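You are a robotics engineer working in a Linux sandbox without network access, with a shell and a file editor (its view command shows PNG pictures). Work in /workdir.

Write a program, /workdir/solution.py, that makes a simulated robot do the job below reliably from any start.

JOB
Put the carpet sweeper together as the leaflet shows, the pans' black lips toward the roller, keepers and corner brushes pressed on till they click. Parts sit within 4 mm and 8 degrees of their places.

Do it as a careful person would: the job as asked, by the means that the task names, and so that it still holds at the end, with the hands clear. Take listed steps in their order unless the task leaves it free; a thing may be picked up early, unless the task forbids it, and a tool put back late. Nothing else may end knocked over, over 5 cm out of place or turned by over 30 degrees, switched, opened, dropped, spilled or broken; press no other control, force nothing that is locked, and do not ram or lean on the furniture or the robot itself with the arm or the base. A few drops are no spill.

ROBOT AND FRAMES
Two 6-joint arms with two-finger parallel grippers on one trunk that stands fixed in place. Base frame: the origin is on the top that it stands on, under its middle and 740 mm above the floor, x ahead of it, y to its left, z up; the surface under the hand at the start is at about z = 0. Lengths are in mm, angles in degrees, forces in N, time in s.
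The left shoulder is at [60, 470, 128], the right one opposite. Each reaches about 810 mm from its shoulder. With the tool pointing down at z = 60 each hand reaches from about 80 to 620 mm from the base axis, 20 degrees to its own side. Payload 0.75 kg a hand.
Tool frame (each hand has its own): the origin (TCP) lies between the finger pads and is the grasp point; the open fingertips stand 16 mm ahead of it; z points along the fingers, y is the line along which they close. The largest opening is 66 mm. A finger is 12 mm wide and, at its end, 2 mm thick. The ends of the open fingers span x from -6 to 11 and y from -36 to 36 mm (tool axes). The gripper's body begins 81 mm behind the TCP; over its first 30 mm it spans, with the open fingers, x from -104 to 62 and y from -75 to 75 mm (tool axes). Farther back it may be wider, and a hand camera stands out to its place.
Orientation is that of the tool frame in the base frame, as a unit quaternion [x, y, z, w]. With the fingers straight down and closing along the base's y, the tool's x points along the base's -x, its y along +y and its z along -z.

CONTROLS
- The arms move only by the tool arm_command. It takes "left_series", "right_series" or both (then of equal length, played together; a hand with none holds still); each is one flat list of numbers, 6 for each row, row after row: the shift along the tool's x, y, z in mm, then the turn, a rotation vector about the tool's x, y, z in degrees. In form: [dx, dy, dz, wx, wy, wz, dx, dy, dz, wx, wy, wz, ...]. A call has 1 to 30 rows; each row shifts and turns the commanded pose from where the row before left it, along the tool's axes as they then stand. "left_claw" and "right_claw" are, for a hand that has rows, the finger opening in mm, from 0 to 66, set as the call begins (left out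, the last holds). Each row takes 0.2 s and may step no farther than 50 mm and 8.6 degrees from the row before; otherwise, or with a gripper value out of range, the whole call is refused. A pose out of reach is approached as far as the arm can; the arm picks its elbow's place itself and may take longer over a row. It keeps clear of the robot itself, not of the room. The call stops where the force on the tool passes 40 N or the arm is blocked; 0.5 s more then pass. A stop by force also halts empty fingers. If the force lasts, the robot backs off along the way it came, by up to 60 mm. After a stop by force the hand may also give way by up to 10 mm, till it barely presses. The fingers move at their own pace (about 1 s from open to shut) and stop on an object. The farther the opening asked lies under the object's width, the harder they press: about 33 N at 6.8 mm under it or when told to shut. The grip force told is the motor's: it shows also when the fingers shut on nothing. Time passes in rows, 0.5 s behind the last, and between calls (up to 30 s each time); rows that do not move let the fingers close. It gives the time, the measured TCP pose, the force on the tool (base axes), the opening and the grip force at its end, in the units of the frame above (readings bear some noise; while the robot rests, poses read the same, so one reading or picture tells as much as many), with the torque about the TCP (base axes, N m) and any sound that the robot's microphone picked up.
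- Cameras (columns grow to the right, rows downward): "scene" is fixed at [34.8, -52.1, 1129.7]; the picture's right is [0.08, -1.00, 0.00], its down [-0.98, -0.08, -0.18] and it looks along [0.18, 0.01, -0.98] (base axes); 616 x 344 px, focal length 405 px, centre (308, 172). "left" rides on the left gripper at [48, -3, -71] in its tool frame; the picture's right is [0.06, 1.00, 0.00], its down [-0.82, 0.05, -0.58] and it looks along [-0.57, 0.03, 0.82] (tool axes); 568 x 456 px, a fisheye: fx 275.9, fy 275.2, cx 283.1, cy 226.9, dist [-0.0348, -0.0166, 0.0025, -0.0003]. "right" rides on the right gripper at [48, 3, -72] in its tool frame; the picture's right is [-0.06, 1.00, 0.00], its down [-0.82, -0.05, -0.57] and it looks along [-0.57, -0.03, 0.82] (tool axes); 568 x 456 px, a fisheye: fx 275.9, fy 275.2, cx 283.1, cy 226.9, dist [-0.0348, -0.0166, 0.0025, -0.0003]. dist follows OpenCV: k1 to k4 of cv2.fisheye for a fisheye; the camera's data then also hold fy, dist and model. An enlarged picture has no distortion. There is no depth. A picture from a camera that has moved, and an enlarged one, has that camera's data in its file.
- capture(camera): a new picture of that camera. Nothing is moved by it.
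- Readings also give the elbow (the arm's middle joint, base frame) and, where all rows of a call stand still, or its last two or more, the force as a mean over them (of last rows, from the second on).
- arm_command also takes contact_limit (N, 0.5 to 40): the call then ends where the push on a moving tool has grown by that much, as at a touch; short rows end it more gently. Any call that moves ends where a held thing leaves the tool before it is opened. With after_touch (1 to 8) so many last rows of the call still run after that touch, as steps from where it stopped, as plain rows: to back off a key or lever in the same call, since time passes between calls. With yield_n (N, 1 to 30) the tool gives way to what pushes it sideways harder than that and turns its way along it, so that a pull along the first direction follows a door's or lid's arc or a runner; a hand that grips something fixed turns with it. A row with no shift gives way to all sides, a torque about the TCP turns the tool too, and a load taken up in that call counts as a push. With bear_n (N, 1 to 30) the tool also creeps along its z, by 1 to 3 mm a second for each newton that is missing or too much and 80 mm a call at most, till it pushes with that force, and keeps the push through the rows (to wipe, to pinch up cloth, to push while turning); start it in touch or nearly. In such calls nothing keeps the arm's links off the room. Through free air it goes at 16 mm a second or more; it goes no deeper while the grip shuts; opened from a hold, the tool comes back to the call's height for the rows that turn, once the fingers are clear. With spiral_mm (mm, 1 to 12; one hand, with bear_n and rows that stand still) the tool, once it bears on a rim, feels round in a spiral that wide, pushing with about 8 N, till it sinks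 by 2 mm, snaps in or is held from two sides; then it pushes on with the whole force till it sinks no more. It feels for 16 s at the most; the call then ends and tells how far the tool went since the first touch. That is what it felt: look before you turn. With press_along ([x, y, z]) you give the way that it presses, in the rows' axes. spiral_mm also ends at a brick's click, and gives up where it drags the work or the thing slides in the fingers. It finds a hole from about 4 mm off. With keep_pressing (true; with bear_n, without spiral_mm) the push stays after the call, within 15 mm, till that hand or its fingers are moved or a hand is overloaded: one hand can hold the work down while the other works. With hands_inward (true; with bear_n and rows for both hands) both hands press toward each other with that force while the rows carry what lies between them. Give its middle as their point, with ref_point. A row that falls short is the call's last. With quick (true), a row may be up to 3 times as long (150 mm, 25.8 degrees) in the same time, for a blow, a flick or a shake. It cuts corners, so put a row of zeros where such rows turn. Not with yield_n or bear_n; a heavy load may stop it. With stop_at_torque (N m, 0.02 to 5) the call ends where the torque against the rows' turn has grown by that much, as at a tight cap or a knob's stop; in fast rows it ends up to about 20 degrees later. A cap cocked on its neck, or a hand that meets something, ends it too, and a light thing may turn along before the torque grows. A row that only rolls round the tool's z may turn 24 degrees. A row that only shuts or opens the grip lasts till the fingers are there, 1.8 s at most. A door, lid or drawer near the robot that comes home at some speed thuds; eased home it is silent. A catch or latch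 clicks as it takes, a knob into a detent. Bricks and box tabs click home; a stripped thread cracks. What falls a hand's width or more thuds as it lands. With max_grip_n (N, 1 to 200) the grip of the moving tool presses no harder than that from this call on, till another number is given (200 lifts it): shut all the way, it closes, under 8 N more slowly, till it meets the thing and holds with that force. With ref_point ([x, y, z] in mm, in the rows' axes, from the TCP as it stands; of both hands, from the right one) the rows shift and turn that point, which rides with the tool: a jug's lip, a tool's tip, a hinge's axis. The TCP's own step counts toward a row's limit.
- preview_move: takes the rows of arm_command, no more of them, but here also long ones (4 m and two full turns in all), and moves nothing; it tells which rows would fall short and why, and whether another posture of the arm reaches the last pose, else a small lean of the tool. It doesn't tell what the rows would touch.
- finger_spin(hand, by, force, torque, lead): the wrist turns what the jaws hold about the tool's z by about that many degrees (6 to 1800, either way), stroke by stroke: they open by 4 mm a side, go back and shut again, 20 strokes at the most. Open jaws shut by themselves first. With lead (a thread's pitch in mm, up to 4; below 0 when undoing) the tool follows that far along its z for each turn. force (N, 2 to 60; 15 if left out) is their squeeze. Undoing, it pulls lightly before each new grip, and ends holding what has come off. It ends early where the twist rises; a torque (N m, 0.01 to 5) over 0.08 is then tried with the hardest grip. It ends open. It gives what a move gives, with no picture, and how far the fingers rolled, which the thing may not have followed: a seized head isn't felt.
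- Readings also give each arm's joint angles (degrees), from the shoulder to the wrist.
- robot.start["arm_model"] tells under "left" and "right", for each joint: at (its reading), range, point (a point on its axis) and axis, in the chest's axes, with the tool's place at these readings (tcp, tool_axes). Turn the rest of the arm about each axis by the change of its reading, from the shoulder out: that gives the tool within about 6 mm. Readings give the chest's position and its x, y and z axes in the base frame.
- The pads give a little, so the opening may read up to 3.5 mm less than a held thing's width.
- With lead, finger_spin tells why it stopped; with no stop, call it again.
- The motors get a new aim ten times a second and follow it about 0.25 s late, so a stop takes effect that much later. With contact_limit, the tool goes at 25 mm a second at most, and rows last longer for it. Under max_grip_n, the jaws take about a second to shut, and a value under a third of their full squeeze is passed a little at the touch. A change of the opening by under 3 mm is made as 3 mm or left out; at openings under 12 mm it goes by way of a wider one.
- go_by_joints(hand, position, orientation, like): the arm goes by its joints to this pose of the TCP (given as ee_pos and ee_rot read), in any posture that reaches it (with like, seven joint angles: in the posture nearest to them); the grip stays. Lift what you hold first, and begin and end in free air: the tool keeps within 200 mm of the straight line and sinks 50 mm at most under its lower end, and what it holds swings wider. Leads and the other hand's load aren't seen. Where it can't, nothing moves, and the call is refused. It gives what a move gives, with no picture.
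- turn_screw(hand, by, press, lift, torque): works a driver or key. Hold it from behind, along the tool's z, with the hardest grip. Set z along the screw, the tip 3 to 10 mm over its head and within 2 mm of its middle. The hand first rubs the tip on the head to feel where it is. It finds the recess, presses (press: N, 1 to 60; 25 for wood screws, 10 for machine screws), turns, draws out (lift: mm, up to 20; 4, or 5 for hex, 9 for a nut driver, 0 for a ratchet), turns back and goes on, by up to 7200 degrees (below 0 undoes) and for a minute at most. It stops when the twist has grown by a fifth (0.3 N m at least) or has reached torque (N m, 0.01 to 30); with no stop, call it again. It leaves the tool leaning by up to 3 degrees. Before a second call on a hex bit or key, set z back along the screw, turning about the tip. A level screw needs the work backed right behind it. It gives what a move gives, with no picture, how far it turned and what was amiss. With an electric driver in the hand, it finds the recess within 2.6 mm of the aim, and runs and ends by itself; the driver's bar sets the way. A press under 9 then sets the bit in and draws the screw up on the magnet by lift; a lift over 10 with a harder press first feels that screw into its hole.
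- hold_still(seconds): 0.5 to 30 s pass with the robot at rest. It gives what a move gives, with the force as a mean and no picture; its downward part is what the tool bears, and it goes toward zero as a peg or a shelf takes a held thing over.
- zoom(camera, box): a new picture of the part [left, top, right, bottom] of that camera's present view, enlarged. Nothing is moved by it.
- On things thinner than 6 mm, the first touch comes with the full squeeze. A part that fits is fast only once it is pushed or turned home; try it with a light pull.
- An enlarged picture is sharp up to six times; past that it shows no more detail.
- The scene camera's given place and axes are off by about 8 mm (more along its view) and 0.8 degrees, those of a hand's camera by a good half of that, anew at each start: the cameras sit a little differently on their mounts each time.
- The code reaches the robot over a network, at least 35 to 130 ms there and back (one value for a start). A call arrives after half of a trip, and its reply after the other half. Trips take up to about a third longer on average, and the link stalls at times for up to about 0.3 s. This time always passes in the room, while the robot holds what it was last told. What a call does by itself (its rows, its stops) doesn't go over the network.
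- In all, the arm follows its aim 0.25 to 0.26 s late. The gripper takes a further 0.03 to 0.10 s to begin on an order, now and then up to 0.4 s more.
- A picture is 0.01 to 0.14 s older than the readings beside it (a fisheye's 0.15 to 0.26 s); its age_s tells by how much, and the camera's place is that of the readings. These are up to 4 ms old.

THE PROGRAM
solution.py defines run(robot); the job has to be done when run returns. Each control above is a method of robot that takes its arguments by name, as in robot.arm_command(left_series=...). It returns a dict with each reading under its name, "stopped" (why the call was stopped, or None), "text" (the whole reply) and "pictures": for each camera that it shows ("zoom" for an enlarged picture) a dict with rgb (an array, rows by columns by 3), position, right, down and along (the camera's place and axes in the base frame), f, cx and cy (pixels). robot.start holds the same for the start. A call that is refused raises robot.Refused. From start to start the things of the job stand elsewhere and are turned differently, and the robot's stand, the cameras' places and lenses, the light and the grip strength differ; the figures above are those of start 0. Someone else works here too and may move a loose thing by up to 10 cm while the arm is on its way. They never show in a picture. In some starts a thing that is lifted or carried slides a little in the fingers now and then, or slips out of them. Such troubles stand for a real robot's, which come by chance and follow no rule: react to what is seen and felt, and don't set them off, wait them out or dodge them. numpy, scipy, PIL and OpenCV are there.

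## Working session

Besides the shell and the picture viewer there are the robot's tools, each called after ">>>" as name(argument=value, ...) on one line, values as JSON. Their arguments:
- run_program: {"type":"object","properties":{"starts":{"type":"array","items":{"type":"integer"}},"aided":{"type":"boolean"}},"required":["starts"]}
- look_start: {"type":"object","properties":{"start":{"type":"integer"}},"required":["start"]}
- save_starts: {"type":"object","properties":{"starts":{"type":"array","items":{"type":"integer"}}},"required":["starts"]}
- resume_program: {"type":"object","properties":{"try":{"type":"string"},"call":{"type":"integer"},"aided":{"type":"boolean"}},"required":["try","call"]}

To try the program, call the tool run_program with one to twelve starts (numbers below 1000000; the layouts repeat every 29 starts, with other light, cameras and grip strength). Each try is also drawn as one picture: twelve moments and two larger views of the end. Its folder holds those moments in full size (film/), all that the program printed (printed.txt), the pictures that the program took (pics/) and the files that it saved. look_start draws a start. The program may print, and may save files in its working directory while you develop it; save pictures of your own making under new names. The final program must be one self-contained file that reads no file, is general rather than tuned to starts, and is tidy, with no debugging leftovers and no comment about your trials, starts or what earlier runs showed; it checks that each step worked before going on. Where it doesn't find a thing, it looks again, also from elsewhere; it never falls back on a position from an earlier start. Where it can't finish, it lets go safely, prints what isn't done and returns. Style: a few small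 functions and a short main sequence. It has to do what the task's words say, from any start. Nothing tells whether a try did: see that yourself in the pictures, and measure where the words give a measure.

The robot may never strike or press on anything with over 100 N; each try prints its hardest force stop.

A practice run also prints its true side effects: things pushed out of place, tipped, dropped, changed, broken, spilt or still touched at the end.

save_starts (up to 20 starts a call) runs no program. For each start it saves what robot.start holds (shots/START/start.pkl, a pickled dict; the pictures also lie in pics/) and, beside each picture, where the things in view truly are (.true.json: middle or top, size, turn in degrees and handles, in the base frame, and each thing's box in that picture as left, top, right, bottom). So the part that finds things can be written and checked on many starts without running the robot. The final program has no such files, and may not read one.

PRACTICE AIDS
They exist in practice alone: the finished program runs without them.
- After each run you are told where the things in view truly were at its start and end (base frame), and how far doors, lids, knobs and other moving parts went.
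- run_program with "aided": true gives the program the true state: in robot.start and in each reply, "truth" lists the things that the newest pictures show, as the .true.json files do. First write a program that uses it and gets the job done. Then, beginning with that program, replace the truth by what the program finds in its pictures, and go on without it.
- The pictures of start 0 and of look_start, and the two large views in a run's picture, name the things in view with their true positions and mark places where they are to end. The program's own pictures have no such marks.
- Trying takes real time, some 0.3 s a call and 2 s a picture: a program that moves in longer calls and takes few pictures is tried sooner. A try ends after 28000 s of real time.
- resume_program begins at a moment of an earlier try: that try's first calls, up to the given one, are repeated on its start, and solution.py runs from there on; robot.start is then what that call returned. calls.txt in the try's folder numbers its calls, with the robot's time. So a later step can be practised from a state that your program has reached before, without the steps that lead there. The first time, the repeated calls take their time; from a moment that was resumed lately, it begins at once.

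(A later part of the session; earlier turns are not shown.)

```bash
cd /workdir/dev; cat p2_shapes.py p3_vision.py
```

```text
# ---------------------------------------------------------------- the things (z up; origin: see each)

def tooth(x0, x1, ys, z0, bevel0=1.4, bevel1=1.4):
    """A piece of the housing's wall between two slots with bevelled mouths."""
    return np.vstack([box((x0, x1), ys, (z0, 41.4)), box((x0 + bevel0, x1 - bevel1), ys, (44,))])


def make_housing():
    """Origin on the table under its middle; x along the rails, y along the roller."""
    rail, wall = (84, 96), (126, 130)
    return Shape(4.0, red=mirrored(
        box((-110, 110), (-130, 130), (0, 4)), box((105.5, 110), (-126, 126), (4, 43.6)),
        box((-110, 110), wall, (4, 33)), tooth(-48.4, 48.4, wall, 33), tooth(55.6, 110, wall, 33, bevel1=0),
        box((-105.5, 105.5), rail, (4, 25.6)), box((-27, 27), rail, (25.6, 34.8)), box((33, 105.5), rail, (25.6, 33)),
        tooth(3.6, 27, rail, 34.8), tooth(33, 48.4, rail, 33), tooth(55.6, 76.8, rail, 33),
        tooth(83.4, 105.5, rail, 33, bevel1=0),
        box((76.8, 83.4), (84, 86.6), (33, 42.2)), box((76.8, 83.4), (93.5, 96), (33, 42.2)),
        box((82.5, 105.5), (96, 126), (4, 37.1)), rod(2, [(37.1, 3.5), (45.9, 3.5), (47.3, 2.3)], 8) + [92.5, 111, 0]),
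        rubber=mirrored(box((110, 114), (-120, 120), (8, 20))))


HOUSING = make_housing()

# The leaflet leans back from its lower edge; the hands keep off it by a margin.
LEAFLET = Shape(8.0, white=[apply(turn(y=30), box((0, 3), (-210, 210), (8, 308)))])
LEAFLET_ZONE = [apply(turn(y=30), box((-14, 3), (-220, 220), (h, h + 12))) for h in range(0, 320, 12)]

# The robot's mast and the feet of its arms.
FIXTURES = [rod(2, [(0, radius), (height, radius)]) + [x, y, 0] for x, y, radius, height in (
    (0, 0, 54, 60), (0, 0, 30, 900), *((60, y, *size) for y in (470, -470) for size in ((112, 90), (102, 135), (55, 190))))]

# In the tool's axes, with the gripper shut: the end of one finger, all of it, and the body with its camera.
FINGER_END = np.vstack([box((-1.7, 8.6), (0.1, 0.2), (16,)), box((-13.9, 16), (3.2, 15), (-20,))])
FINGER_ROOT = box((-26, 33), (4, 29), (-55,))
FINGER = Shape(6.0, dark=[np.vstack([FINGER_END, FINGER_ROOT]), np.vstack([FINGER_ROOT, box((-22, 33), (4, 60), (-76,))])])
BODY = Shape(30.0, dark=[box((-22, 27), (-80, 80), (-107, -76)), box((38, 66), (-14, 14), (-100, -71)),
                         box((-120, -60), (-30, 30), (-150, -100)), rod(2, [(-200, 35), (-107, 35)], 6)])
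FINGERTIPS = np.array([3.5, 0, 16])
MIRROR = np.diag([1.0, -1.0, 1.0, 1.0])
OPEN = 66.0


@functools.cache
def hand_points(opening):
    finger = np.vstack([FINGER.p, FINGER_END]) + [0, opening / 2, 0]
    return np.vstack([finger, finger * [1, -1, 1], BODY.p, *BODY.solids])


Grip = collections.namedtuple("Grip", "tool width cost roll", defaults=(0, 0))


def at_tips(change):
    """A change of the tool's pose about its fingertips."""
    return shift(*FINGERTIPS) @ change @ shift(*-FINGERTIPS)


def grips(base, width, leans, sink=0.0, slides=(0,), rolls=(0,), cost=0.0):
    """Ways to hold a part with the fingertips at the origin of a pose, closing along its y and coming down its z.

    The hand may face either way, slide towards its camera, lean about the line of its jaws (then it stays higher
    by up to `sink`) and be rolled, so that the part has to turn as the fingers close."""
    return [Grip(base @ turn(z=yaw) @ turn(y=180) @ shift(slide, 0, -sink * abs(np.sin(np.radians(lean))))
                 @ turn(y=lean) @ turn(x=roll) @ shift(*-FINGERTIPS), width, cost, roll)
            for yaw in (0, 180) for slide in slides for lean in leans for roll in rolls]


@dataclasses.dataclass(eq=False)
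class Kind:
    """A kind of part. Its origin is its middle, its long side lies along y, and z is up when it is fitted."""
    name: str
    shape: Shape
    colour: str  # the colour of the patch that it makes from above
    level: float  # the height of that patch
    long: bool
    seats: list  # where it belongs, in the housing's axes
    depth: float  # how far above its seat it first meets the housing
    grips: list
    rests: list  # how it may stand or lie
    round_about: int = None  # the axis about which it is round
    reversible: bool = True  # whether a half turn about z leaves it the same
    stands: bool = True  # whether it stays upright on a table
    stud: tuple = None  # where to press on it to make it click

    def __post_init__(self):
        self.turns = np.array([turn(z=a) for a in (0, 180)[:1 + self.reversible]])
        self.coloured = list(itertools.compress(self.shape.solids, self.shape.paints == self.colour))
        self.free = np.ones(3)
        if self.round_about:
            self.free[self.round_about] = 0.02
            spins = [turn(*a * np.eye(3)[self.round_about]) for a in range(0, 360, 15)]
            self.turns = np.array([a @ b for a in self.turns for b in spins])
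        self.rests = [shift(z=-apply(r, np.vstack(self.shape.solids))[:, 2].min()) @ r for r in self.rests]

    def spread(self, pose, moves, turns):
        """How far a pose may be off, put from the axes in which the pose is given into the part's own."""
        share = pose[:3, :3] ** 2
        return np.r_[moves @ share, turns @ share * self.free]


ACROSS, LEANS = turn(z=90), range(-50, 51, 10)
UPRIGHT, ON_SIDES, CORNERS = [np.eye(4)], [turn(y=90)], list(itertools.product((1, -1), (-1, 1)))
# The rings of tufts on a corner brush: points on their rims, each with the way to the dark gap beside it.
TUFTS = [(11.5 * UP + (2.68 * ring + 0.72 * way) * out, way * out) for ring, way in (
    (1, 1), (2, -1), (2, 1), (3, -1), (3, 1), (4, -1)) for out in rod(2, [(0, 1)], 7 * ring)]

ROLLER = Kind(
    "roller", Shape(steel=[rod(1, [(-82, 9.5), (82, 9.5)]), rod(1, [(-95, 3), (95, 3)], 12)],
                    bristles=[rod(1, [(-77.5, 20.7), (77.5, 20.7)])]),
    "bristles", 32, True, [shift(z=37.8)], 9.2, grips(shift(z=-9) @ ACROSS, 42, LEANS, 5, slides=(28,)), UPRIGHT, round_about=1)
COMB = Kind(
    "comb", Shape(yellow=[box((-2.5, 2.5), (-95, 95), (-7.7, 9.2)), box((-2.5, 2.5), (-15, 15), (9.2, 24.5)),
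                          box((-1.75, 1.75), (-80, 80), (-24.5, -7.7))]),
    "yellow", 35, True, [shift(x, 0, 35.2) for x in (30, -30)], 16.5,
    grips(shift(z=12.5) @ ACROSS, 5, LEANS, 5) + grips(shift(z=12.5), 30, (-52, -45, 45, 52), 5, slides=(-2, 2), cost=4),
    UPRIGHT + ON_SIDES, stands=False)
PAN = Kind(
    "pan", Shape(white=[box((-31, 31), (-82.5, 82.5), (8.5, 11.5)), box((-3.8, 3.8), (-24.5, 24.5), (11.5, 26)),
                        box((28, 31), (-82.5, 82.5), (-26, 8.5)), box((-31, 28), (79, 82.5), (-25, 8.5)),
                        box((-31, 28), (-82.5, -79), (-25, 8.5))],
                 dark=[box((-29.7, -20), (-80, 80), (11.5, 11.9))]),
    "white", 40, True, [turn(z=a) @ shift(73, 0, 30) for a in (0, 180)], 40, grips(shift(z=15) @ ACROSS, 7.6, LEANS, 5),
    UPRIGHT, reversible=False)
BRUSH = Kind(
    "corner brush", Shape(1.5, TUFTS, olive=[rod(2, [(-11.5, 11), (2.5, 11)]), rod(2, [(2.5, 10), (11.5, 11.2)])]),
    "olive", 18, False, [shift(92.5 * x, 111 * y, 49.2) for x, y in CORNERS], 11, grips(shift(z=-0.5), 22, (*LEANS, -90, 90), 5),
    UPRIGHT + [turn(x=90)], round_about=2, reversible=False,
    stud=(0, 0, 11.5))
WHEEL = Kind(
    "wheel", Shape(2.0, dark=[rod(1, [(-7, 23.5), (-5.5, 25), (5.5, 25), (7, 23.5)])],
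                   white=[rod(1, [(-7.5, 17), (7.5, 17)]), rod(1, [(-13.5, 5), (-11.5, 7), (11.5, 7), (13.5, 5)], 12)],
                   steel=[rod(1, [(-21, 3), (21, 3)], 12)]),
    "dark", 36, False, [shift(52 * x, 111 * y, 36) for x, y in CORNERS], 15,
    grips(shift(z=13), 14, (0,)) + grips(shift(z=-4) @ ACROSS, 50, LEANS, 5, cost=3),
    UPRIGHT + [turn(x=56)], round_about=1)
KEEPER = Kind(
    "keeper", Shape(blue=[box((-6, 6), (-88, 88), (-2.1, 2.8)), box((-5.75, 5.75), (-16, 16), (2.8, 11.5))]
                    + mirrored(rod(2, [(-11.5, 2.9), (-2.1, 2.9)], 12) + [0, 80, 0])),
    "blue", 14, True, [shift(0, y, 47.3) @ turn(z=90) for y in (90, -90)], 9.4,
    grips(shift(z=4) @ ACROSS, 11.5, LEANS, 5) + grips(shift(z=4.5), 32, (-90, -45, 45, 90), 5, cost=2)
    + grips(shift(-3, 0, 0.3) @ turn(y=90) @ ACROSS, 5, (0,), slides=(30,), rolls=(-18, 0, 18), cost=3),
    UPRIGHT + ON_SIDES, stud=(0, 0, 11.5))
KINDS = [ROLLER, COMB, PAN, BRUSH, WHEEL, KEEPER]  # in the leaflet's order


# ---------------------------------------------------------------- pictures

WOOD = np.array([0.14, -0.23])  # log red / green and log blue / green of the table top


def ramp(x, low, high):
    return np.clip((x - low) / (high - low), 0, 1)


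class Picture:
    """Maps of how much each pixel has of a colour; the table's wood tells the colour cast."""

    def __init__(self, rgb):
        self.smooth = cv2.GaussianBlur(rgb.astype(np.float32), (0, 0), 0.8)
        log = np.log(self.smooth + 4)
        a, b, self.light = log[..., 0] - log[..., 1], log[..., 2] - log[..., 1], log[..., 1]
        wood = (self.light > 4.6) & (self.smooth.max(2) < 250) & (a > 0) & (a < 0.3) & (b < -0.12) & (b > -0.45)
        self.a, self.b, self.cast, self.maps, self.wood_share = a, b, np.zeros(2), {}, wood.mean()
        if wood.any():
            self.balance(np.array([np.median(a[wood]), np.median(b[wood])]) - WOOD)

    def balance(self, cast):
        self.a += self.cast[0] - cast[0]
        self.b += self.cast[1] - cast[1]
        self.cast = cast

    def colour(self, name):
        if name not in self.maps:
            self.maps[name] = self.colour_map(name).astype(np.float32)
        return self.maps[name]

    def colour_map(self, name):
        a, b, light = self.a, self.b, self.light
        if name == "red":
            return ramp(a + 0.6 * b, 0.08, 0.3)
        if name == "yellow":
            return ramp(-b - 0.8 * a, 0.2, 0.4) * ramp(light, 4.0, 4.5) * ramp(a, -0.15, -0.05)
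        if name == "blue":
            return ramp(b - a, 0.3, 0.6)
        if name == "olive":
            return ramp(-b - 1.5 * a, 0.08, 0.19) * ramp(-b, 0, 0.1)
        if name == "white":
            return ramp(light, 4.6, 5.5) * ramp(np.hypot(a, b), 0.2, 0.1)
        if name == "wood":
            return ramp(np.hypot(a - WOOD[0], b - WOOD[1]), 0.16, 0.08) * ramp(light, 4.2, 4.6)
        if name == "bristles":
            return cv2.morphologyEx(self.colour("dark"), cv2.MORPH_CLOSE, np.ones((7, 7)))
        return ramp(light, 5.0, 3.9) * ramp(a, 0.5, 0.25)


class View(Picture):
    """A picture with its camera; `hidden` lists what is known to stand in the way."""

    def __init__(self, picture):
        super().__init__(picture["rgb"])
        self.rgb, self.tone, self.hidden = picture["rgb"], self.smooth + 25, []
        self.size = np.array(self.rgb.shape[1::-1])
        self.f = np.array([picture["f"], picture.get("fy", picture["f"])])
        self.centre = np.array([picture["cx"], picture["cy"]]) - 0.5
        self.dist = picture.get("dist")
        u, _, v = np.linalg.svd(np.array([picture["right"], picture["down"], picture["along"]]).T)
        self.pose = frame(picture["position"], u @ v)

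    def moved(self, change):
        view = copy.copy(self)
        view.pose, view.hidden = change @ self.pose, [(shape, change @ at, margin) for shape, at, margin in self.hidden]
        return view

    def project(self, points):
        """Pixels of points given in the camera's own axes."""
        if self.dist is None:
            return points[:, :2] / np.maximum(points[:, 2:], 1) * self.f + self.centre
        r = np.maximum(norm(points[:, :2]), 1e-9)
        angle = np.arctan2(r, points[:, 2])
        bent = np.minimum(angle, 1.4)
        radius = angle * np.polyval([*self.dist[::-1], 1], bent ** 2)
        return points[:, :2] * (radius / r)[:, None] * self.f + self.centre

    def pixels(self, points):
        return self.project(apply(inv(self.pose), points))

    def rays(self, pixels):
        """Directions in the base frame in which pixels look."""
        xy = (np.asarray(pixels, float) - self.centre) / self.f
        if self.dist is None:
            return unit(np.c_[xy, np.ones(len(xy))]) @ self.pose[:3, :3].T
        angle = radius = norm(xy)
        for _ in range(6):
            angle = radius / np.polyval([*self.dist[::-1], 1], np.minimum(angle, 1.4) ** 2)
        return np.c_[unit(xy) * np.sin(angle)[:, None], np.cos(angle)] @ self.pose[:3, :3].T

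    def on_level(self, pixels, z):
        rays, eye = self.rays(pixels), self.pose[:3, 3]
        return eye + rays * ((z - eye[2]) / np.minimum(rays[:, 2], -1e-3))[:, None]

    def shows(self, pixels, border=4):
        inside = ((pixels > border) & (pixels < self.size - 1 - border)).all(1)
        return inside if self.dist is None else inside & (norm(pixels - self.centre) < 280 - border)


def sample(image, pixels):
    pixels = pixels.astype(np.float32)
    return cv2.remap(image, pixels[..., 0], pixels[..., 1], cv2.INTER_LINEAR, borderMode=cv2.BORDER_REPLICATE)


# ---------------------------------------------------------------- fitting a shape to pictures

class Edges:
    """Those edge points of a shape at a pose that a view shows, and how they move with the pose."""

    def __init__(self, shape, pose, view, others):
        self.view = view
        eye = apply(inv(pose), view.pose[:3, 3])
        sight = unit(eye - shape.p)
        face_a, face_b = (sight * shape.a).sum(1), (sight * shape.b).sum(1)
        keep = np.where(shape.sharp, np.maximum(face_a, face_b) > 0.08, face_a * face_b < 0)
        keep &= view.shows(view.pixels(apply(pose, shape.p))) & ~(shape.marked & (norm(eye) > 235))
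        i = np.flatnonzero(keep)
        i = i[::len(i) // 900 + 1]
        i = i[~shape.hides(shape.p[i], eye)]
        for other, at, margin in others + view.hidden:
            i = i[~other.hides(apply(inv(at) @ pose, shape.p[i]), apply(inv(at), view.pose[:3, 3]), margin)]
        self.points, self.colour = shape.p[i], shape.colour[i]
        self.crease = np.minimum(face_a[i], face_b[i]) > 0.08
        up = pose[2, :3]
        a_leads = np.where(self.crease, (shape.a[i] - shape.b[i]) @ up > 0, face_a[i] > face_b[i])[:, None]
        main, second = np.where(a_leads, shape.a[i], shape.b[i]), np.where(a_leads, shape.b[i], shape.a[i])
        self.lit = self.crease & ((main - second) @ up > 0.45) | shape.marked[i]
        outward = unit(np.cross(shape.t[i], sight[i]))
        along_main = main * (main * second).sum(1)[:, None] - second
        outward *= -np.sign((outward * along_main).sum(1))[:, None]
        self.outline = ~shape.hides(self.points + 1.5 * outward - 400 * sight[i], eye, colours=self.colour)
        self.fuzz = np.where(self.colour == "bristles", 4, 1)
        self.trust = min(1, 100 / max(len(i), 1)) / self.fuzz ** 2
        self.move(pose)
        along = unit(view.pixels(apply(pose, self.points + 0.1 * shape.t[i])) - self.px)
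        self.normal = along[:, ::-1] * [1, -1]
        out = view.pixels(apply(pose, self.points + 0.1 * outward)) - self.px
        self.normal *= np.sign((self.normal * out).sum(1))[:, None]

    def move(self, pose):
        to_camera = inv(self.view.pose) @ pose
        self.px = self.view.project(apply(to_camera, self.points))
        moved = [self.view.project(apply(to_camera @ nudge, self.points)) for nudge in NUDGES]
        self.flow = (np.stack(moved, -1) - self.px[..., None]) / 0.01

    def across(self):
        return np.einsum("nk,nkj->nj", self.normal, self.flow)

    def outline_score(self, changes, blur):
        """For each change of pose, how well the shape's colours end along its outline."""
        total = np.zeros(len(changes))
        chosen = np.flatnonzero(self.outline)
        chosen = chosen[::len(chosen) // 150 + 1]
        for name in set(self.colour[chosen]) - {"rubber", "steel"}:
            i = chosen[self.colour[chosen] == name]
            key = name, blur
            if key not in self.view.maps:
                self.view.maps[key] = cv2.GaussianBlur(self.view.colour(name), (0, 0), blur)
            px = self.px[i] + np.einsum("nkj,mj->mnk", self.flow[i], changes, optimize=True)
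            gap = self.normal[i] * blur
            total += (sample(self.view.maps[key], px - gap) - sample(self.view.maps[key], px + gap)).sum(1)
        return total / max(len(chosen), 1)

    def find_steps(self, reach):
        """Along each normal: where the picture changes as that edge would make it, and how clearly."""
        self.offsets = np.arange(-reach - 2, reach + 2.1, 0.5)
        line = self.px[:, None] + self.normal[:, None] * self.offsets[:, None]
        side = self.normal[:, None, ::-1] * [1.5, -1.5]
        tone = sum(sample(self.view.tone, line + k * side) for k in (-1, 0, 1)) / 3
        change = np.gradient(tone, axis=1) * 2
        rise, steep = norm(change), norm(change / tone)
        member = np.ones_like(steep)
        for name in set(self.colour) - {"rubber", "steel"}:
            member[self.colour == name] = sample(self.view.colour(name), line[self.colour == name])
        inner, outer = np.roll(member, 3, 1), np.roll(member, -3, 1)
        weight = steep / (steep + 0.06) * ramp(steep, 0.015, 0.035) * (0.3 + 0.7 * ramp(inner, 0, 0.6))
        weight *= np.where(self.outline[:, None] & (inner < outer - 0.05), 0.2, 1)
        weight *= np.where(self.lit[:, None] & (change.sum(2) > 0), 0.3, 1)
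        before, after = np.roll(rise, 1, 1), np.roll(rise, -1, 1)
        self.weight = weight * (rise >= before) * (rise > after) * (np.abs(self.offsets) <= reach)
        self.place = self.offsets + 0.25 * (before - after) / np.minimum(before - 2 * rise + after, -1e-6)

    def step_score(self, changes, blur):
        near = np.exp(-0.5 * ((self.offsets[:, None] - self.offsets) / blur) ** 2).astype(np.float32)
        i = np.arange(len(self.px))[::len(self.px) // 300 + 1]
        table = (self.weight[i, None, :] * near).max(2) / self.fuzz[i, None] ** 2
        index = np.rint((changes @ self.across()[i].T - self.offsets[0]) * 2).astype(int)
        return table[np.arange(len(i)), index.clip(0, len(self.offsets) - 1)].mean(1)

    def nearest_steps(self, change, width):
        miss = (self.place - (self.across() @ change)[:, None]) / self.fuzz[:, None]
        weight = self.weight * np.exp(-0.5 * (miss / width) ** 2)
        rows, best = np.arange(len(miss)), weight.argmax(1)
        return self.place[rows, best], weight[rows, best]


BIAS = 0.5
NUDGES = [step(0.01 * v) for v in np.eye(6)]


def search(score, edge_sets, mean, spread, prior, blurs):
    """Narrows a cloud of pose changes down on the best score; the picture is blurred to match the cloud."""
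    across = np.vstack([e.across() for e in edge_sets])
    cov = np.diag(spread ** 2)
    for _ in range(8):
        cloud = RNG.multivariate_normal(mean, cov, 500, method="eigh")
        width = np.sqrt(np.median(np.einsum("ni,ij,nj->n", across, cov, across)))
        blur = min(blurs, key=lambda b: abs(np.log(2.5 * b / max(width, 0.1))))
        value = sum(score(e, cloud, blur) for e in edge_sets) - 0.004 * (((cloud - prior[0]) / prior[1]) ** 2).sum(1)
        best = cloud[np.argsort(-value)[:40]]
        mean, cov = best.mean(0), 0.85 * np.cov(best.T) + 0.15 * cov
    return mean


def fit(shape, guess, spread, views, others=(), rough=True):
    """The pose near the guess at which the shape matches the views, and the share of its edges that are found.

    The spread tells how far the guess may be off, along and about the shape's axes."""
    spread, others, pose = np.asarray(spread, float), list(others), guess

    def look():
        return [e for e in (Edges(shape, pose, view, others) for view in views) if len(e.px) >= 8]

    for scale in (1.0, 0.4) if rough else ():
        sets = [e for e in look() if e.outline.sum() >= 8]
        if sets:
            prior = unstep(inv(pose) @ guess), spread
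            pose = pose @ step(search(Edges.outline_score, sets, np.zeros(6), scale * spread, prior, (1.5, 3, 6, 12)))
    for reach in (7, 3):
        sets = look()
        if not sets:
            return guess, 0.0
        for e in sets:
            e.find_steps(reach)
        back, change = unstep(inv(pose) @ guess), np.zeros(6)
        across = np.vstack([e.across() for e in sets])
        if reach > 3:
            cloud = np.minimum(spread, 2.5 / np.sqrt((across ** 2).mean(0) + 1e-9))
            change = search(Edges.step_score, sets, change, cloud, (back, spread), (0.7, 1.2, 2))
        # Glare and blur make a thing look fatter or thinner; that is solved for as well, lest it pass for distance.
        across = np.c_[across, np.concatenate([e.outline * e.fuzz for e in sets])]
        trust, firmness = np.concatenate([e.trust for e in sets]), np.r_[spread, BIAS] ** -2
        for width in (1.5, 1.2, 1.0, 0.8, 0.8):
            place, weight = map(np.concatenate, zip(*[e.nearest_steps(change, width) for e in sets]))
            weighted = across.T * weight * trust
            change = np.linalg.solve(weighted @ across + np.diag(firmness), weighted @ place + np.r_[back, 0] * firmness)[:6]
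        pose = pose @ step(change)
    return pose, float((weight > 0.15).sum() / max(len(weight), 20))
```

```bash
cd /workdir/dev; cat p4_kin.py p5_arm.py p6_cal.py p7_find.py
```

```text
# ---------------------------------------------------------------- the arms' geometry

SIDE = {"left": 1, "right": -1}
UPPER, FORE, HAND = np.array([59.5, 0, 300.0]), 300.0, 199.7
LIMITS = np.array([[-170, -100, 22, -170, 12, -170], [170, 68, 174, 170, 122, 170]])
STIFFNESS = np.array([4.8, 4.8, 4.0, 1.2, 1.2, 1.2])  # N m per degree that a joint is held back


def shoulder(side):
    return np.array([60.0, 470.0 * SIDE[side], 128.0])


def links(side, q):
    """The frames behind each of the six joints; the last one is the tool's."""
    T, frames = frame(shoulder(side)), []
    for move in (turn(z=q[0]), turn(y=q[1]), frame(UPPER) @ turn(y=q[2]), shift(z=FORE) @ turn(z=q[3]),
                 turn(y=q[4]), turn(z=q[5]) @ shift(z=HAND)):
        T = T @ move
        frames.append(T)
    return frames


def forward(side, q):
    return links(side, q)[-1]


def wrist_from_shoulder(side, tools):
    return tools[..., :3, 3] - HAND * tools[..., :3, 2] - shoulder(side)


def joints_for(side, tools):
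    """The joint angles (elbow up) for tool poses; the arm is stretched if a pose lies too far out."""
    x, y, z = np.moveaxis(wrist_from_shoulder(side, tools), -1, 0)
    out, upper, crank = np.hypot(x, y), norm(UPPER), np.arctan2(UPPER[0], UPPER[2])
    bend = np.arccos(np.clip((out ** 2 + z ** 2 - upper ** 2 - FORE ** 2) / (2 * upper * FORE), -1, 1))
    slope = np.arctan2(out, z) - np.arctan2(FORE * np.sin(bend), upper + FORE * np.cos(bend)) + bend
    swing = np.arctan2(y, x)
    along = np.stack([np.cos(swing) * np.sin(slope), np.sin(swing) * np.sin(slope), np.cos(slope)], -1)
    across = np.stack([-np.sin(swing), np.cos(swing), 0 * swing], -1)
    R = np.stack([np.cross(across, along), across, along], -2) @ tools[..., :3, :3]
    return np.degrees(np.stack([swing, slope - bend - crank, bend + crank, np.arctan2(R[..., 1, 2], R[..., 0, 2]),
                                np.arccos(R[..., 2, 2].clip(-1, 1)), np.arctan2(R[..., 2, 1], -R[..., 2, 0])], -1))


def strain(side, tools):
    """How ill an arm is suited to work at tool poses: 0 is easy, 100 and more is out of the question."""
    q = joints_for(side, tools)
    reach = norm(wrist_from_shoulder(side, tools) + 40 * UP)
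    elbow = UPPER[0] * np.cos(np.radians(q[..., 1])) + UPPER[2] * np.sin(np.radians(q[..., 1]))
    overhang = np.maximum(elbow * np.sin(np.radians(q[..., 0])) * SIDE[side], -elbow / 2) * (elbow < 0)
    room = np.minimum(q - LIMITS[0], LIMITS[1] - q).min(-1)
    return (3 * ramp(reach, 520, 590) ** 2 + ramp(room, 20, 5) + ramp(overhang, 0, 50)
            + 100 * ((reach > 590) | (room < 5) | (overhang > 50)))


def within_reach(side, tool, reach=580):
    """The pose, drawn back towards the shoulder as far as the arm needs it."""
    while norm(wrist := wrist_from_shoulder(side, tool)) > reach:
        tool = shift(*-3 * unit(wrist[:2])) @ tool
    return tool


def downward(p, yaw=0.0, pitch=0.0, roll=0.0):
    """A tool pose with the fingers down; at yaw 0 the camera is on the robot's side of them."""
    return frame(p) @ turn(z=yaw) @ turn(y=180) @ turn(y=pitch) @ turn(x=roll)


def facing(side, target, depth, lean=0.0, sway=0.0, spin=0.0):
    """A tool pose from which the hand's camera sees a point."""
    pose = frame(target) @ turn(z=heading(target - shoulder(side))) @ turn(y=180 - lean) @ turn(x=sway) @ turn(z=spin)
    return within_reach(side, pose @ shift(-15, 0, -depth), 560)


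# ---------------------------------------------------------------- moving an arm

class Setback(Exception):
    """A step did not come off; the reason is the message."""


class Lost(Setback):
    """A setback after which a part has to be looked for."""


class GiveUp(Exception):
    """The job cannot be finished; the reason is the message."""


def offset(tool, goal, point):
    """How far a point of the hand has to go to a goal, and its turn about the vertical as the way of a part's end."""
    return np.r_[apply(goal, point) - apply(tool, point), 1.6 * unstep(goal @ inv(tool))[5]]


class Arm:
    """One arm, spoken to in true poses: it makes up for the joints' offsets and friction."""

    def __init__(self, robot, side):
        self.robot, self.side, self.reading = robot, side, robot.start
        self.offsets, self.mount = np.zeros(6), np.zeros(6)
        first = View(robot.start["pictures"][side])
        self.camera, self.cast, self.wood_share = inv(self.read_pose()) @ first.pose, first.cast, first.wood_share
        self.command = self.read_pose()
        self.learnt, self.heard, self.asked = np.zeros((3, 6)), "", OPEN
        self.load, self.held = None, None  # the part in the fingers, and its pose in the tool's axes

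    def note(self, reply):
        self.reading = reply
        self.heard += reply.get("heard") or ""
        if DEBUG and reply.get("heard"): print('  HEARD', reply["heard"])

    def read_pose(self):
        rotation = Rotation.from_quat(self.reading[self.side + "_ee_rot"]).as_matrix()
        return frame(self.reading[self.side + "_ee_pos"], rotation)

    def joints(self):
        return joints_for(self.side, self.read_pose()) + self.offsets

    def tool(self):
        return forward(self.side, self.joints())

    def opening(self):
        return self.reading[self.side + "_opening"]

    def holds(self):
        return self.asked == 0 and self.opening() > 1.5

    def eye(self, read_joints):
        return forward(self.side, read_joints + self.offsets) @ step(self.mount) @ self.camera

    def look(self):
        view = View(self.robot.capture(camera=self.side)["pictures"][self.side])
        if view.wood_share > self.wood_share:
            self.cast, self.wood_share = view.cast, view.wood_share
        view.balance(self.cast)
        view.read_joints, view.opening = joints_for(self.side, self.read_pose()), self.opening()
        return self.place_view(view)

    def place_view(self, view):
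        view.pose, view.tool = self.eye(view.read_joints), forward(self.side, view.read_joints + self.offsets)
        view.hidden = [(FINGER, view.tool @ side @ shift(y=view.opening / 2), 1.0) for side in (np.eye(4), MIRROR)]
        return view

    def aim(self, q, way):
        """The command that brings the joints to q, each going its way (1, -1, or 0 to stay stuck)."""
        out = norm(forward(self.side, q)[:2, 3] - shoulder(self.side)[:2])
        sag = np.array([0, -0.0024 * out, -0.5, 0, 0, 0])
        friction = np.array([0.22, 0.1 + 0.0013 * out, 0.6, 0.22, 0.25, 0.3])
        learnt = np.where(way == 0, self.learnt[1:].mean(0), self.learnt[way, range(6)])
        return forward(self.side, q - self.offsets + sag + friction * way + learnt)

    def tie(self):
        """Makes the command known, after a start or a stop."""
        self.command = self.read_pose()
        self.note(self.robot.go_by_joints(hand=self.side, position=self.command[:3, 3].tolist(),
                                          orientation=self.reading[self.side + "_ee_rot"]))

    def send(self, poses, opening=None, **options):
        rows = []
        for pose in poses:
            change = unstep(inv(self.command) @ pose)
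            pieces = int(max(norm(change[:3]) / 48, norm(change[3:]) / 8.3)) + 1
            for left in range(pieces, 0, -1):
                rows.append(unstep(inv(self.command) @ pose) / left)
                self.command = self.command @ step(rows[-1])
        if opening is not None:
            options[self.side + "_claw"] = self.asked = float(opening)
        for i in range(0, len(rows), 30):
            series = {self.side + "_series": np.ravel(rows[i:i + 30]).tolist()}
            self.note(self.robot.arm_command(**series, **options))
            if reason := self.reading["stopped"] or "out of reach" in self.reading["text"] and "out of reach":
                self.tie()
                raise Setback(reason)

    def follow(self, path, learn=True, rest=False, **options):
        """Moves through a list of joint angles."""
        ways = np.diff([self.joints(), *path], axis=0)
        ways = (np.sign(ways) * (np.abs(ways) > 0.02)).astype(int)
        poses = [self.aim(q, way) for q, way in zip(path, ways)]
        self.send(poses + poses[-1:] * (1 + rest) + [self.aim(path[-1], 0 * ways[-1])] * rest, **options)
        if learn:
            self.learnt[ways[-1], range(6)] += 0.25 * np.clip(path[-1] - self.joints(), -0.5, 0.5)

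    def route(self, start, goal, pace=35.0):
        """Joint angles from pose to pose: straight if they are near, else swinging round the shoulder."""
        a, b = joints_for(self.side, start), joints_for(self.side, goal)
        length = norm(goal[:3, 3] - start[:3, 3])
        count = int(max(length / pace, np.abs(b - a).max() / 7)) + 1
        path = []
        for f in np.arange(1, count + 1) / count:
            pose = forward(self.side, a + f * (b - a))
            first = 0 if length < 150 else 2
            pose[first:3, 3] = (start + f * (goal - start))[first:3, 3]
            path.append(joints_for(self.side, pose))
        return path

    def move(self, *goals, pace=35.0, **options):
        poses = [self.tool(), *goals]
        self.follow([q for a, b in zip(poses, poses[1:]) for q in self.route(a, b, pace)], **options)

    def effects(self, point):
        """How a point of the hand shifts, and the hand turns about the vertical, per degree of each joint."""
        q, tool = self.joints(), self.tool()
        return np.array([offset(tool, forward(self.side, q + 0.1 * joint), point) / 0.1 for joint in np.eye(6)])

    def nudge(self, error, point, joints):
        """The change of these joints that takes up an error; without the shoulder, the height is left as it is."""
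        rows = [0, 1, 2, 3] if 1 in joints else [0, 1, 3]
        effect, change = self.effects(point)[joints][:, rows], np.zeros(6)
        change[joints] = np.linalg.solve(effect @ effect.T + 0.05 * np.eye(len(joints)), effect @ error[rows])
        change[joints] *= np.abs(change[joints]) * norm(effect) > 0.3
        return change

    def settle(self, goal, point, tolerance=0.5):
        """Brings a point of the hand to where the goal has it, in small steps of the wrist, which sticks least."""
        for _ in range(8):
            error = offset(self.tool(), goal, point)
            level = abs(error[2]) < 2 * tolerance
            if level and max(norm(error[:2]), abs(error[3])) < tolerance:
                return
            if norm(error) > 4.5:
                self.move(goal, rest=True)
            else:
                self.follow([self.joints() + self.nudge(error, point, [1, 3, 4, 5][int(level):])], rest=True)

    def lower(self, drop, point):
        """Goes straight down, or till the hand or its load meets something.

        The shoulder alone leads at first, as joints that break loose one after the other would swerve."""
        q, first = self.joints(), self.nudge(np.array([0, 0, -min(drop, 8), 0]), point, [1, 3, 4, 5])
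        rest = self.route(forward(self.side, q + first), shift(z=-drop) @ self.tool(), 4) if drop > 8 else []
        try:
            self.follow([q + first * f for f in (0.3, 0.65, 1)] + rest, learn=False, contact_limit=10)
        except Setback as why:
            if DEBUG: print('  touch', self.reading[self.side + '_force'])

    def press(self, force):
        """Pushes straight down with the fingertips, and eases off again."""
        q, lean = self.joints(), -force * np.degrees(self.effects(FINGERTIPS)[:, 2]) / 1000 / STIFFNESS
        for shares in ((0.4, 0.8, 1, 1, 1), (0.5, 0.15)):
            self.send([self.aim(q + share * lean, np.zeros(6, int)) for share in shares])
            if DEBUG: print('  push', force, offset(forward(self.side, q), self.tool(), FINGERTIPS).round(1), self.reading[self.side + '_force'])

    def set_fingers(self, opening):
        self.send([self.command], opening)


# ---------------------------------------------------------------- calibration

def outlines(view, mask, z, least=12):
    """For each patch of a mask, its outline as it would lie on a level."""
    contours, _ = cv2.findContours(mask.astype(np.uint8), cv2.RETR_EXTERNAL, cv2.CHAIN_APPROX_NONE)
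    return [view.on_level(c[:, 0], z) for c in contours if cv2.contourArea(c) >= least]


def rectangle(points):
    """Middle, heading of the long side, length and width of the smallest rectangle round points."""
    middle, (a, b), angle = cv2.minAreaRect(points[:, :2].astype(np.float32))
    return np.array(middle), angle + 90 * (b > a), max(a, b), min(a, b)


def find_housing(view):
    """The housing's pose in a view that shows a good part of it, or None."""
    best, best_share = None, 0.4
    for points in outlines(view, view.colour("red") > 0.5, 30, 300):
        middle, angle, length, width = rectangle(points)
        if 150 < length < 420 and 100 < middle[0] < 560 and abs(middle[1]) < 350:
            for quarter in (0, 90):
                guess = shift(*middle) @ turn(z=wrap(angle + quarter, 180))
                pose, share = fit(HOUSING, guess, [25, 25, 12, 1.5, 1.5, 5], [view])
                if share > best_share:
                    best, best_share = shift(*pose[:2, 3]) @ turn(z=heading(pose[:2, 0])), share
    return best


def fit_mount(arm, views):
    """Where the camera sits on the hand, from the open fingers' ends in its pictures."""
    end = FINGER_END + [0, OPEN / 2, 0]
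    ends = Shape(1.0, dark=[end, end * [1, -1, 1]])
    ends.keep(ends.p[:, 2] > -19)
    for view in views:
        view.pose, view.hidden = arm.camera, []
    pose, share = max((fit(ends, np.eye(4), [5, 5, 5, 0.5, 0.5, 0.5], views) for _ in range(3)), key=lambda f: f[1])
    arm.mount = unstep(inv(pose))
    return pose, share


def solve_offsets(sightings, fingers, housing):
    """Sets the arms' offsets so that all sightings of the housing agree; gives its pose and their misses."""
    arms = list(fingers)

    def use(x):
        for arm, part in zip(arms, x[3:].reshape(-1, 12)):
            arm.offsets, arm.mount = part[:6], part[6:]
        return shift(*x[:2]) @ turn(z=x[2])

    def misses(x):
        back = inv(use(x))
        return np.array([unstep(back @ arm.eye(q) @ seen) * [1, 1, 1, 3, 3, 3] for arm, q, seen in sightings])

    def cost(x):
        return np.concatenate([misses(x).ravel() / 0.5] + [
            np.r_[arm.offsets / 3, arm.mount / [6, 6, 6, 0.6, 0.6, 0.6],
                  unstep(step(arm.mount) @ fingers[arm]) / [0.3, 0.2, 0.4, 0.7, 0.7, 0.4]] for arm in arms])

    start = np.concatenate([housing[:2, 3], [heading(housing[:2, 0])]] + [np.r_[a.offsets, a.mount] for a in arms])
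    x = least_squares(cost, start, loss="soft_l1", f_scale=2, x_scale="jac", max_nfev=25).x
    return use(x), norm(misses(x))


SIGHTS = [(15, 0, 0, 200), (30, 15, -45, 140), (5, -15, -95, 130), (0, 0, -40, 110), (5, 15, 20, 140),
          (30, 0, 80, 130), (20, -20, 30, 190)]  # lean, sway, spin and depth of the looks at the housing


def sight_housing(arm, housing):
    """Looks at the housing from several sides; gives the sightings and where the fingers show."""
    sightings, views, sign = [], [], SIDE[arm.side]
    for lean, sway, spin, depth in SIGHTS:
        arm.move(facing(arm.side, apply(housing, [0, 0, 30]), depth, lean, sign * sway, sign * spin))
        views.append(arm.look())
        pose, share = fit(HOUSING, housing, [20, 20, 12, 3, 3, 4], views[-1:])
        if share > 0.5:
            sightings.append((arm, views[-1].read_joints, inv(views[-1].pose) @ pose))
            housing = shift(*pose[:2, 3]) @ turn(z=heading(pose[:2, 0]))
    return sightings, fit_mount(arm, views[::2])[0]


# ---------------------------------------------------------------- finding the parts

CELL, CORNER, EXTENT = 2.0, np.array([-120.0, -740.0]), np.array([820.0, 1400.0])  # the mapped part of the table
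GRID = np.stack(np.meshgrid(*(np.arange(a, a + b, CELL) for a, b in zip(CORNER, EXTENT)), 0, indexing="ij"), -1)[:, :, 0]
LOOK_ALIKE = {"dark": "bristles", "olive": "yellow"}


@dataclasses.dataclass(eq=False)
class Part:
    kind: Kind
    pose: np.ndarray
    seat: int = None  # which of its kind's seats it lies in
    clicked: bool = False


def from_above(views, colour, level):
    """How much of a colour the views show at each cell of the table; the view from most nearly above counts most."""
    points, total, weights = (GRID + np.multiply.outer(level, UP)).reshape(-1, 3), 0, 1e-5
    for view in views:
        clear = 1 - silhouette(view, view.hidden)
        clear[int(0.66 * len(clear)):] = 0
        pixels = view.pixels(points)
        weight = (unit(view.pose[:3, 3] - points)[:, 2] ** 24 * view.shows(pixels)).reshape(GRID.shape[:2])
        pixels = pixels.reshape(*weight.shape, 2)
        weight *= sample(cv2.erode(clear, np.ones((11, 11))), pixels)
        total, weights = total + weight * sample(view.colour(colour), pixels), weights + weight
    return (total / weights).astype(np.float32)


def painted(size, outlines):
    """A mask with the convex hull of each set of points (column, row) filled in."""
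    mask = np.zeros(size, np.uint8)
    for points in outlines:
        cv2.fillConvexPoly(mask, cv2.convexHull((8 * points).clip(-3e4, 3e4).astype(np.int32)), 1, shift=3)
    return mask


def silhouette(view, things):
    return painted(view.size[::-1], [view.pixels(apply(at, points)) for shape, at, _ in things for points in shape.solids])


def footprint(kind, pose, half=56):
    """The patch of colour which a part in this pose makes from above, cell by cell."""
    cells = np.moveaxis(np.mgrid[-half:half + 1, -half:half + 1, -1:0], 0, -1).reshape(-1, 3) * CELL
    mask = kind.shape.shows(kind.colour, apply(inv(pose), cells), apply(inv(pose), 1000 * UP))
    return mask.reshape(2 * half + 1, -1).astype(np.float32), cells[mask, :2].mean(0)


def patches(kind, colours):
    """Where a map of its colour looks like a kind of part, clearest first: for each place the poses to try."""
    best, trials = -1, []
    for rest in kind.rests:
        mask, middle = footprint(kind, rest)
        poses = [turn(z=yaw) @ shift(*-middle) @ rest for yaw in range(0, 180, 5 if kind.long else 20)]
        masks = [footprint(kind, pose)[0] for pose in poses]
        rings = [cv2.dilate(mask, np.ones((9, 9))) - mask for mask in masks]
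        answers = np.array([cv2.filter2D(colours, -1, a / a.sum() - b / b.sum()) for a, b in zip(masks, rings)])
        best = np.maximum(best, answers.max(0))
        flips = (0, 180) if kind is PAN or rest is not kind.rests[0] else (0,)
        trials += [(answers.argmax(0), turn(z=flip) @ poses) for flip in flips]
    peaks = map(tuple, np.argwhere((best == ndimage.maximum_filter(best, 21)) & (best > 0.15)))
    for cell in sorted(peaks, key=lambda cell: -best[cell]):
        yield [shift(*GRID[cell]) @ poses[which[cell]] for which, poses in trials]


def best_views(views, point, count=2):
    """The views that show a point from nearest."""
    def shown(view):
        clear = not any(s.hides(apply(inv(at), [point]), apply(inv(at), view.pose[:3, 3]), 5)[0]
                        for s, at, _ in view.hidden)
        return clear and view.shows(view.pixels([point]), 15)[0]
    return sorted(filter(shown, views), key=lambda view: norm(view.pose[:3, 3] - point))[:count]


def likeness(kind, pose, views, housing):
    """How well the pixels of a part's colour go along with those that it should cover in the views (up to 1)."""
    seen, drawn = [0, 1, 0, 1], [0, 0, 1, 1]
    for view in views:
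        near = cv2.dilate(silhouette(view, [(kind.shape, pose, 0)]), np.ones((9, 9))) > silhouette(view, view.hidden)
        pixels, eye = np.argwhere(near)[::near.sum() // 2000 + 1], view.pose[:3, 3]
        far = eye + 1000 * view.rays(pixels[:, ::-1])
        covered = HOUSING.crossings(apply(inv(housing), far), apply(inv(housing), eye)).max(1)
        seen += list(view.colour(kind.colour)[tuple(pixels.T)])
        drawn += list(kind.shape.shows(kind.colour, apply(inv(pose), far), apply(inv(pose), eye), covered))
    return np.corrcoef(seen, drawn)[0, 1]


def recognise(bench, kind, poses, views):
    """How well a part of this kind explains a patch, and the pose in which it does so best."""
    views, best = best_views(views, poses[0][:3, 3]), (0.0, poses[0])
    on_housing = bench.over_housing(poses[0][:3, 3])
    heights, moves, turns = ((6, 26, 46), (7, 7, 8), (7, 7, 6)) if on_housing else ((4,), (5, 5, 0.8), (1, 1, 4))
    for guess in (shift(z=height) @ pose for pose in poses for height in heights):
        pose, share = fit(kind.shape, guess, kind.spread(guess, moves, turns), views, bench.things() if on_housing else ())
        score = share * likeness(kind, pose, views, bench.housing)
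        if score > best[0]:
            best = score, pose
    return best


def spot(bench, kind, views):
    """Adds the missing parts of a kind that the views show to the bench."""
    known = [apply(part.pose, points) for part in bench.parts for points in part.kind.shape.solids
             if part.kind.colour in (kind.colour, LOOK_ALIKE.get(kind.colour))]
    taken = painted(GRID.shape[:2], [(points[:, :2] - CORNER)[:, ::-1] / CELL for points in known])
    colours = from_above(views, kind.colour, kind.level + 25 * bench.over_housing(GRID))
    colours *= 1 - cv2.dilate(taken, np.ones((7, 7)))
    places = (poses for poses in patches(kind, colours) if bench.may_lie_at(poses[0][:3, 3]))
    for poses in itertools.islice(places, 16):
        if all(norm(poses[0][:2, 3] - part.pose[:2, 3]) > 20 for part in bench.of(kind)):
            score, pose = recognise(bench, kind, poses, views)
            if DEBUG: print(' spot', kind.name, round(float(score), 2), pose[:3, 3].round().tolist())
            if score > 0.3 and all(norm(pose[:2, 3] - part.pose[:2, 3]) > 20 for part in bench.of(kind)):
                bench.parts.append(Part(kind, pose))
            if len(bench.of(kind)) == len(kind.seats):
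                return
DEBUG=0
```

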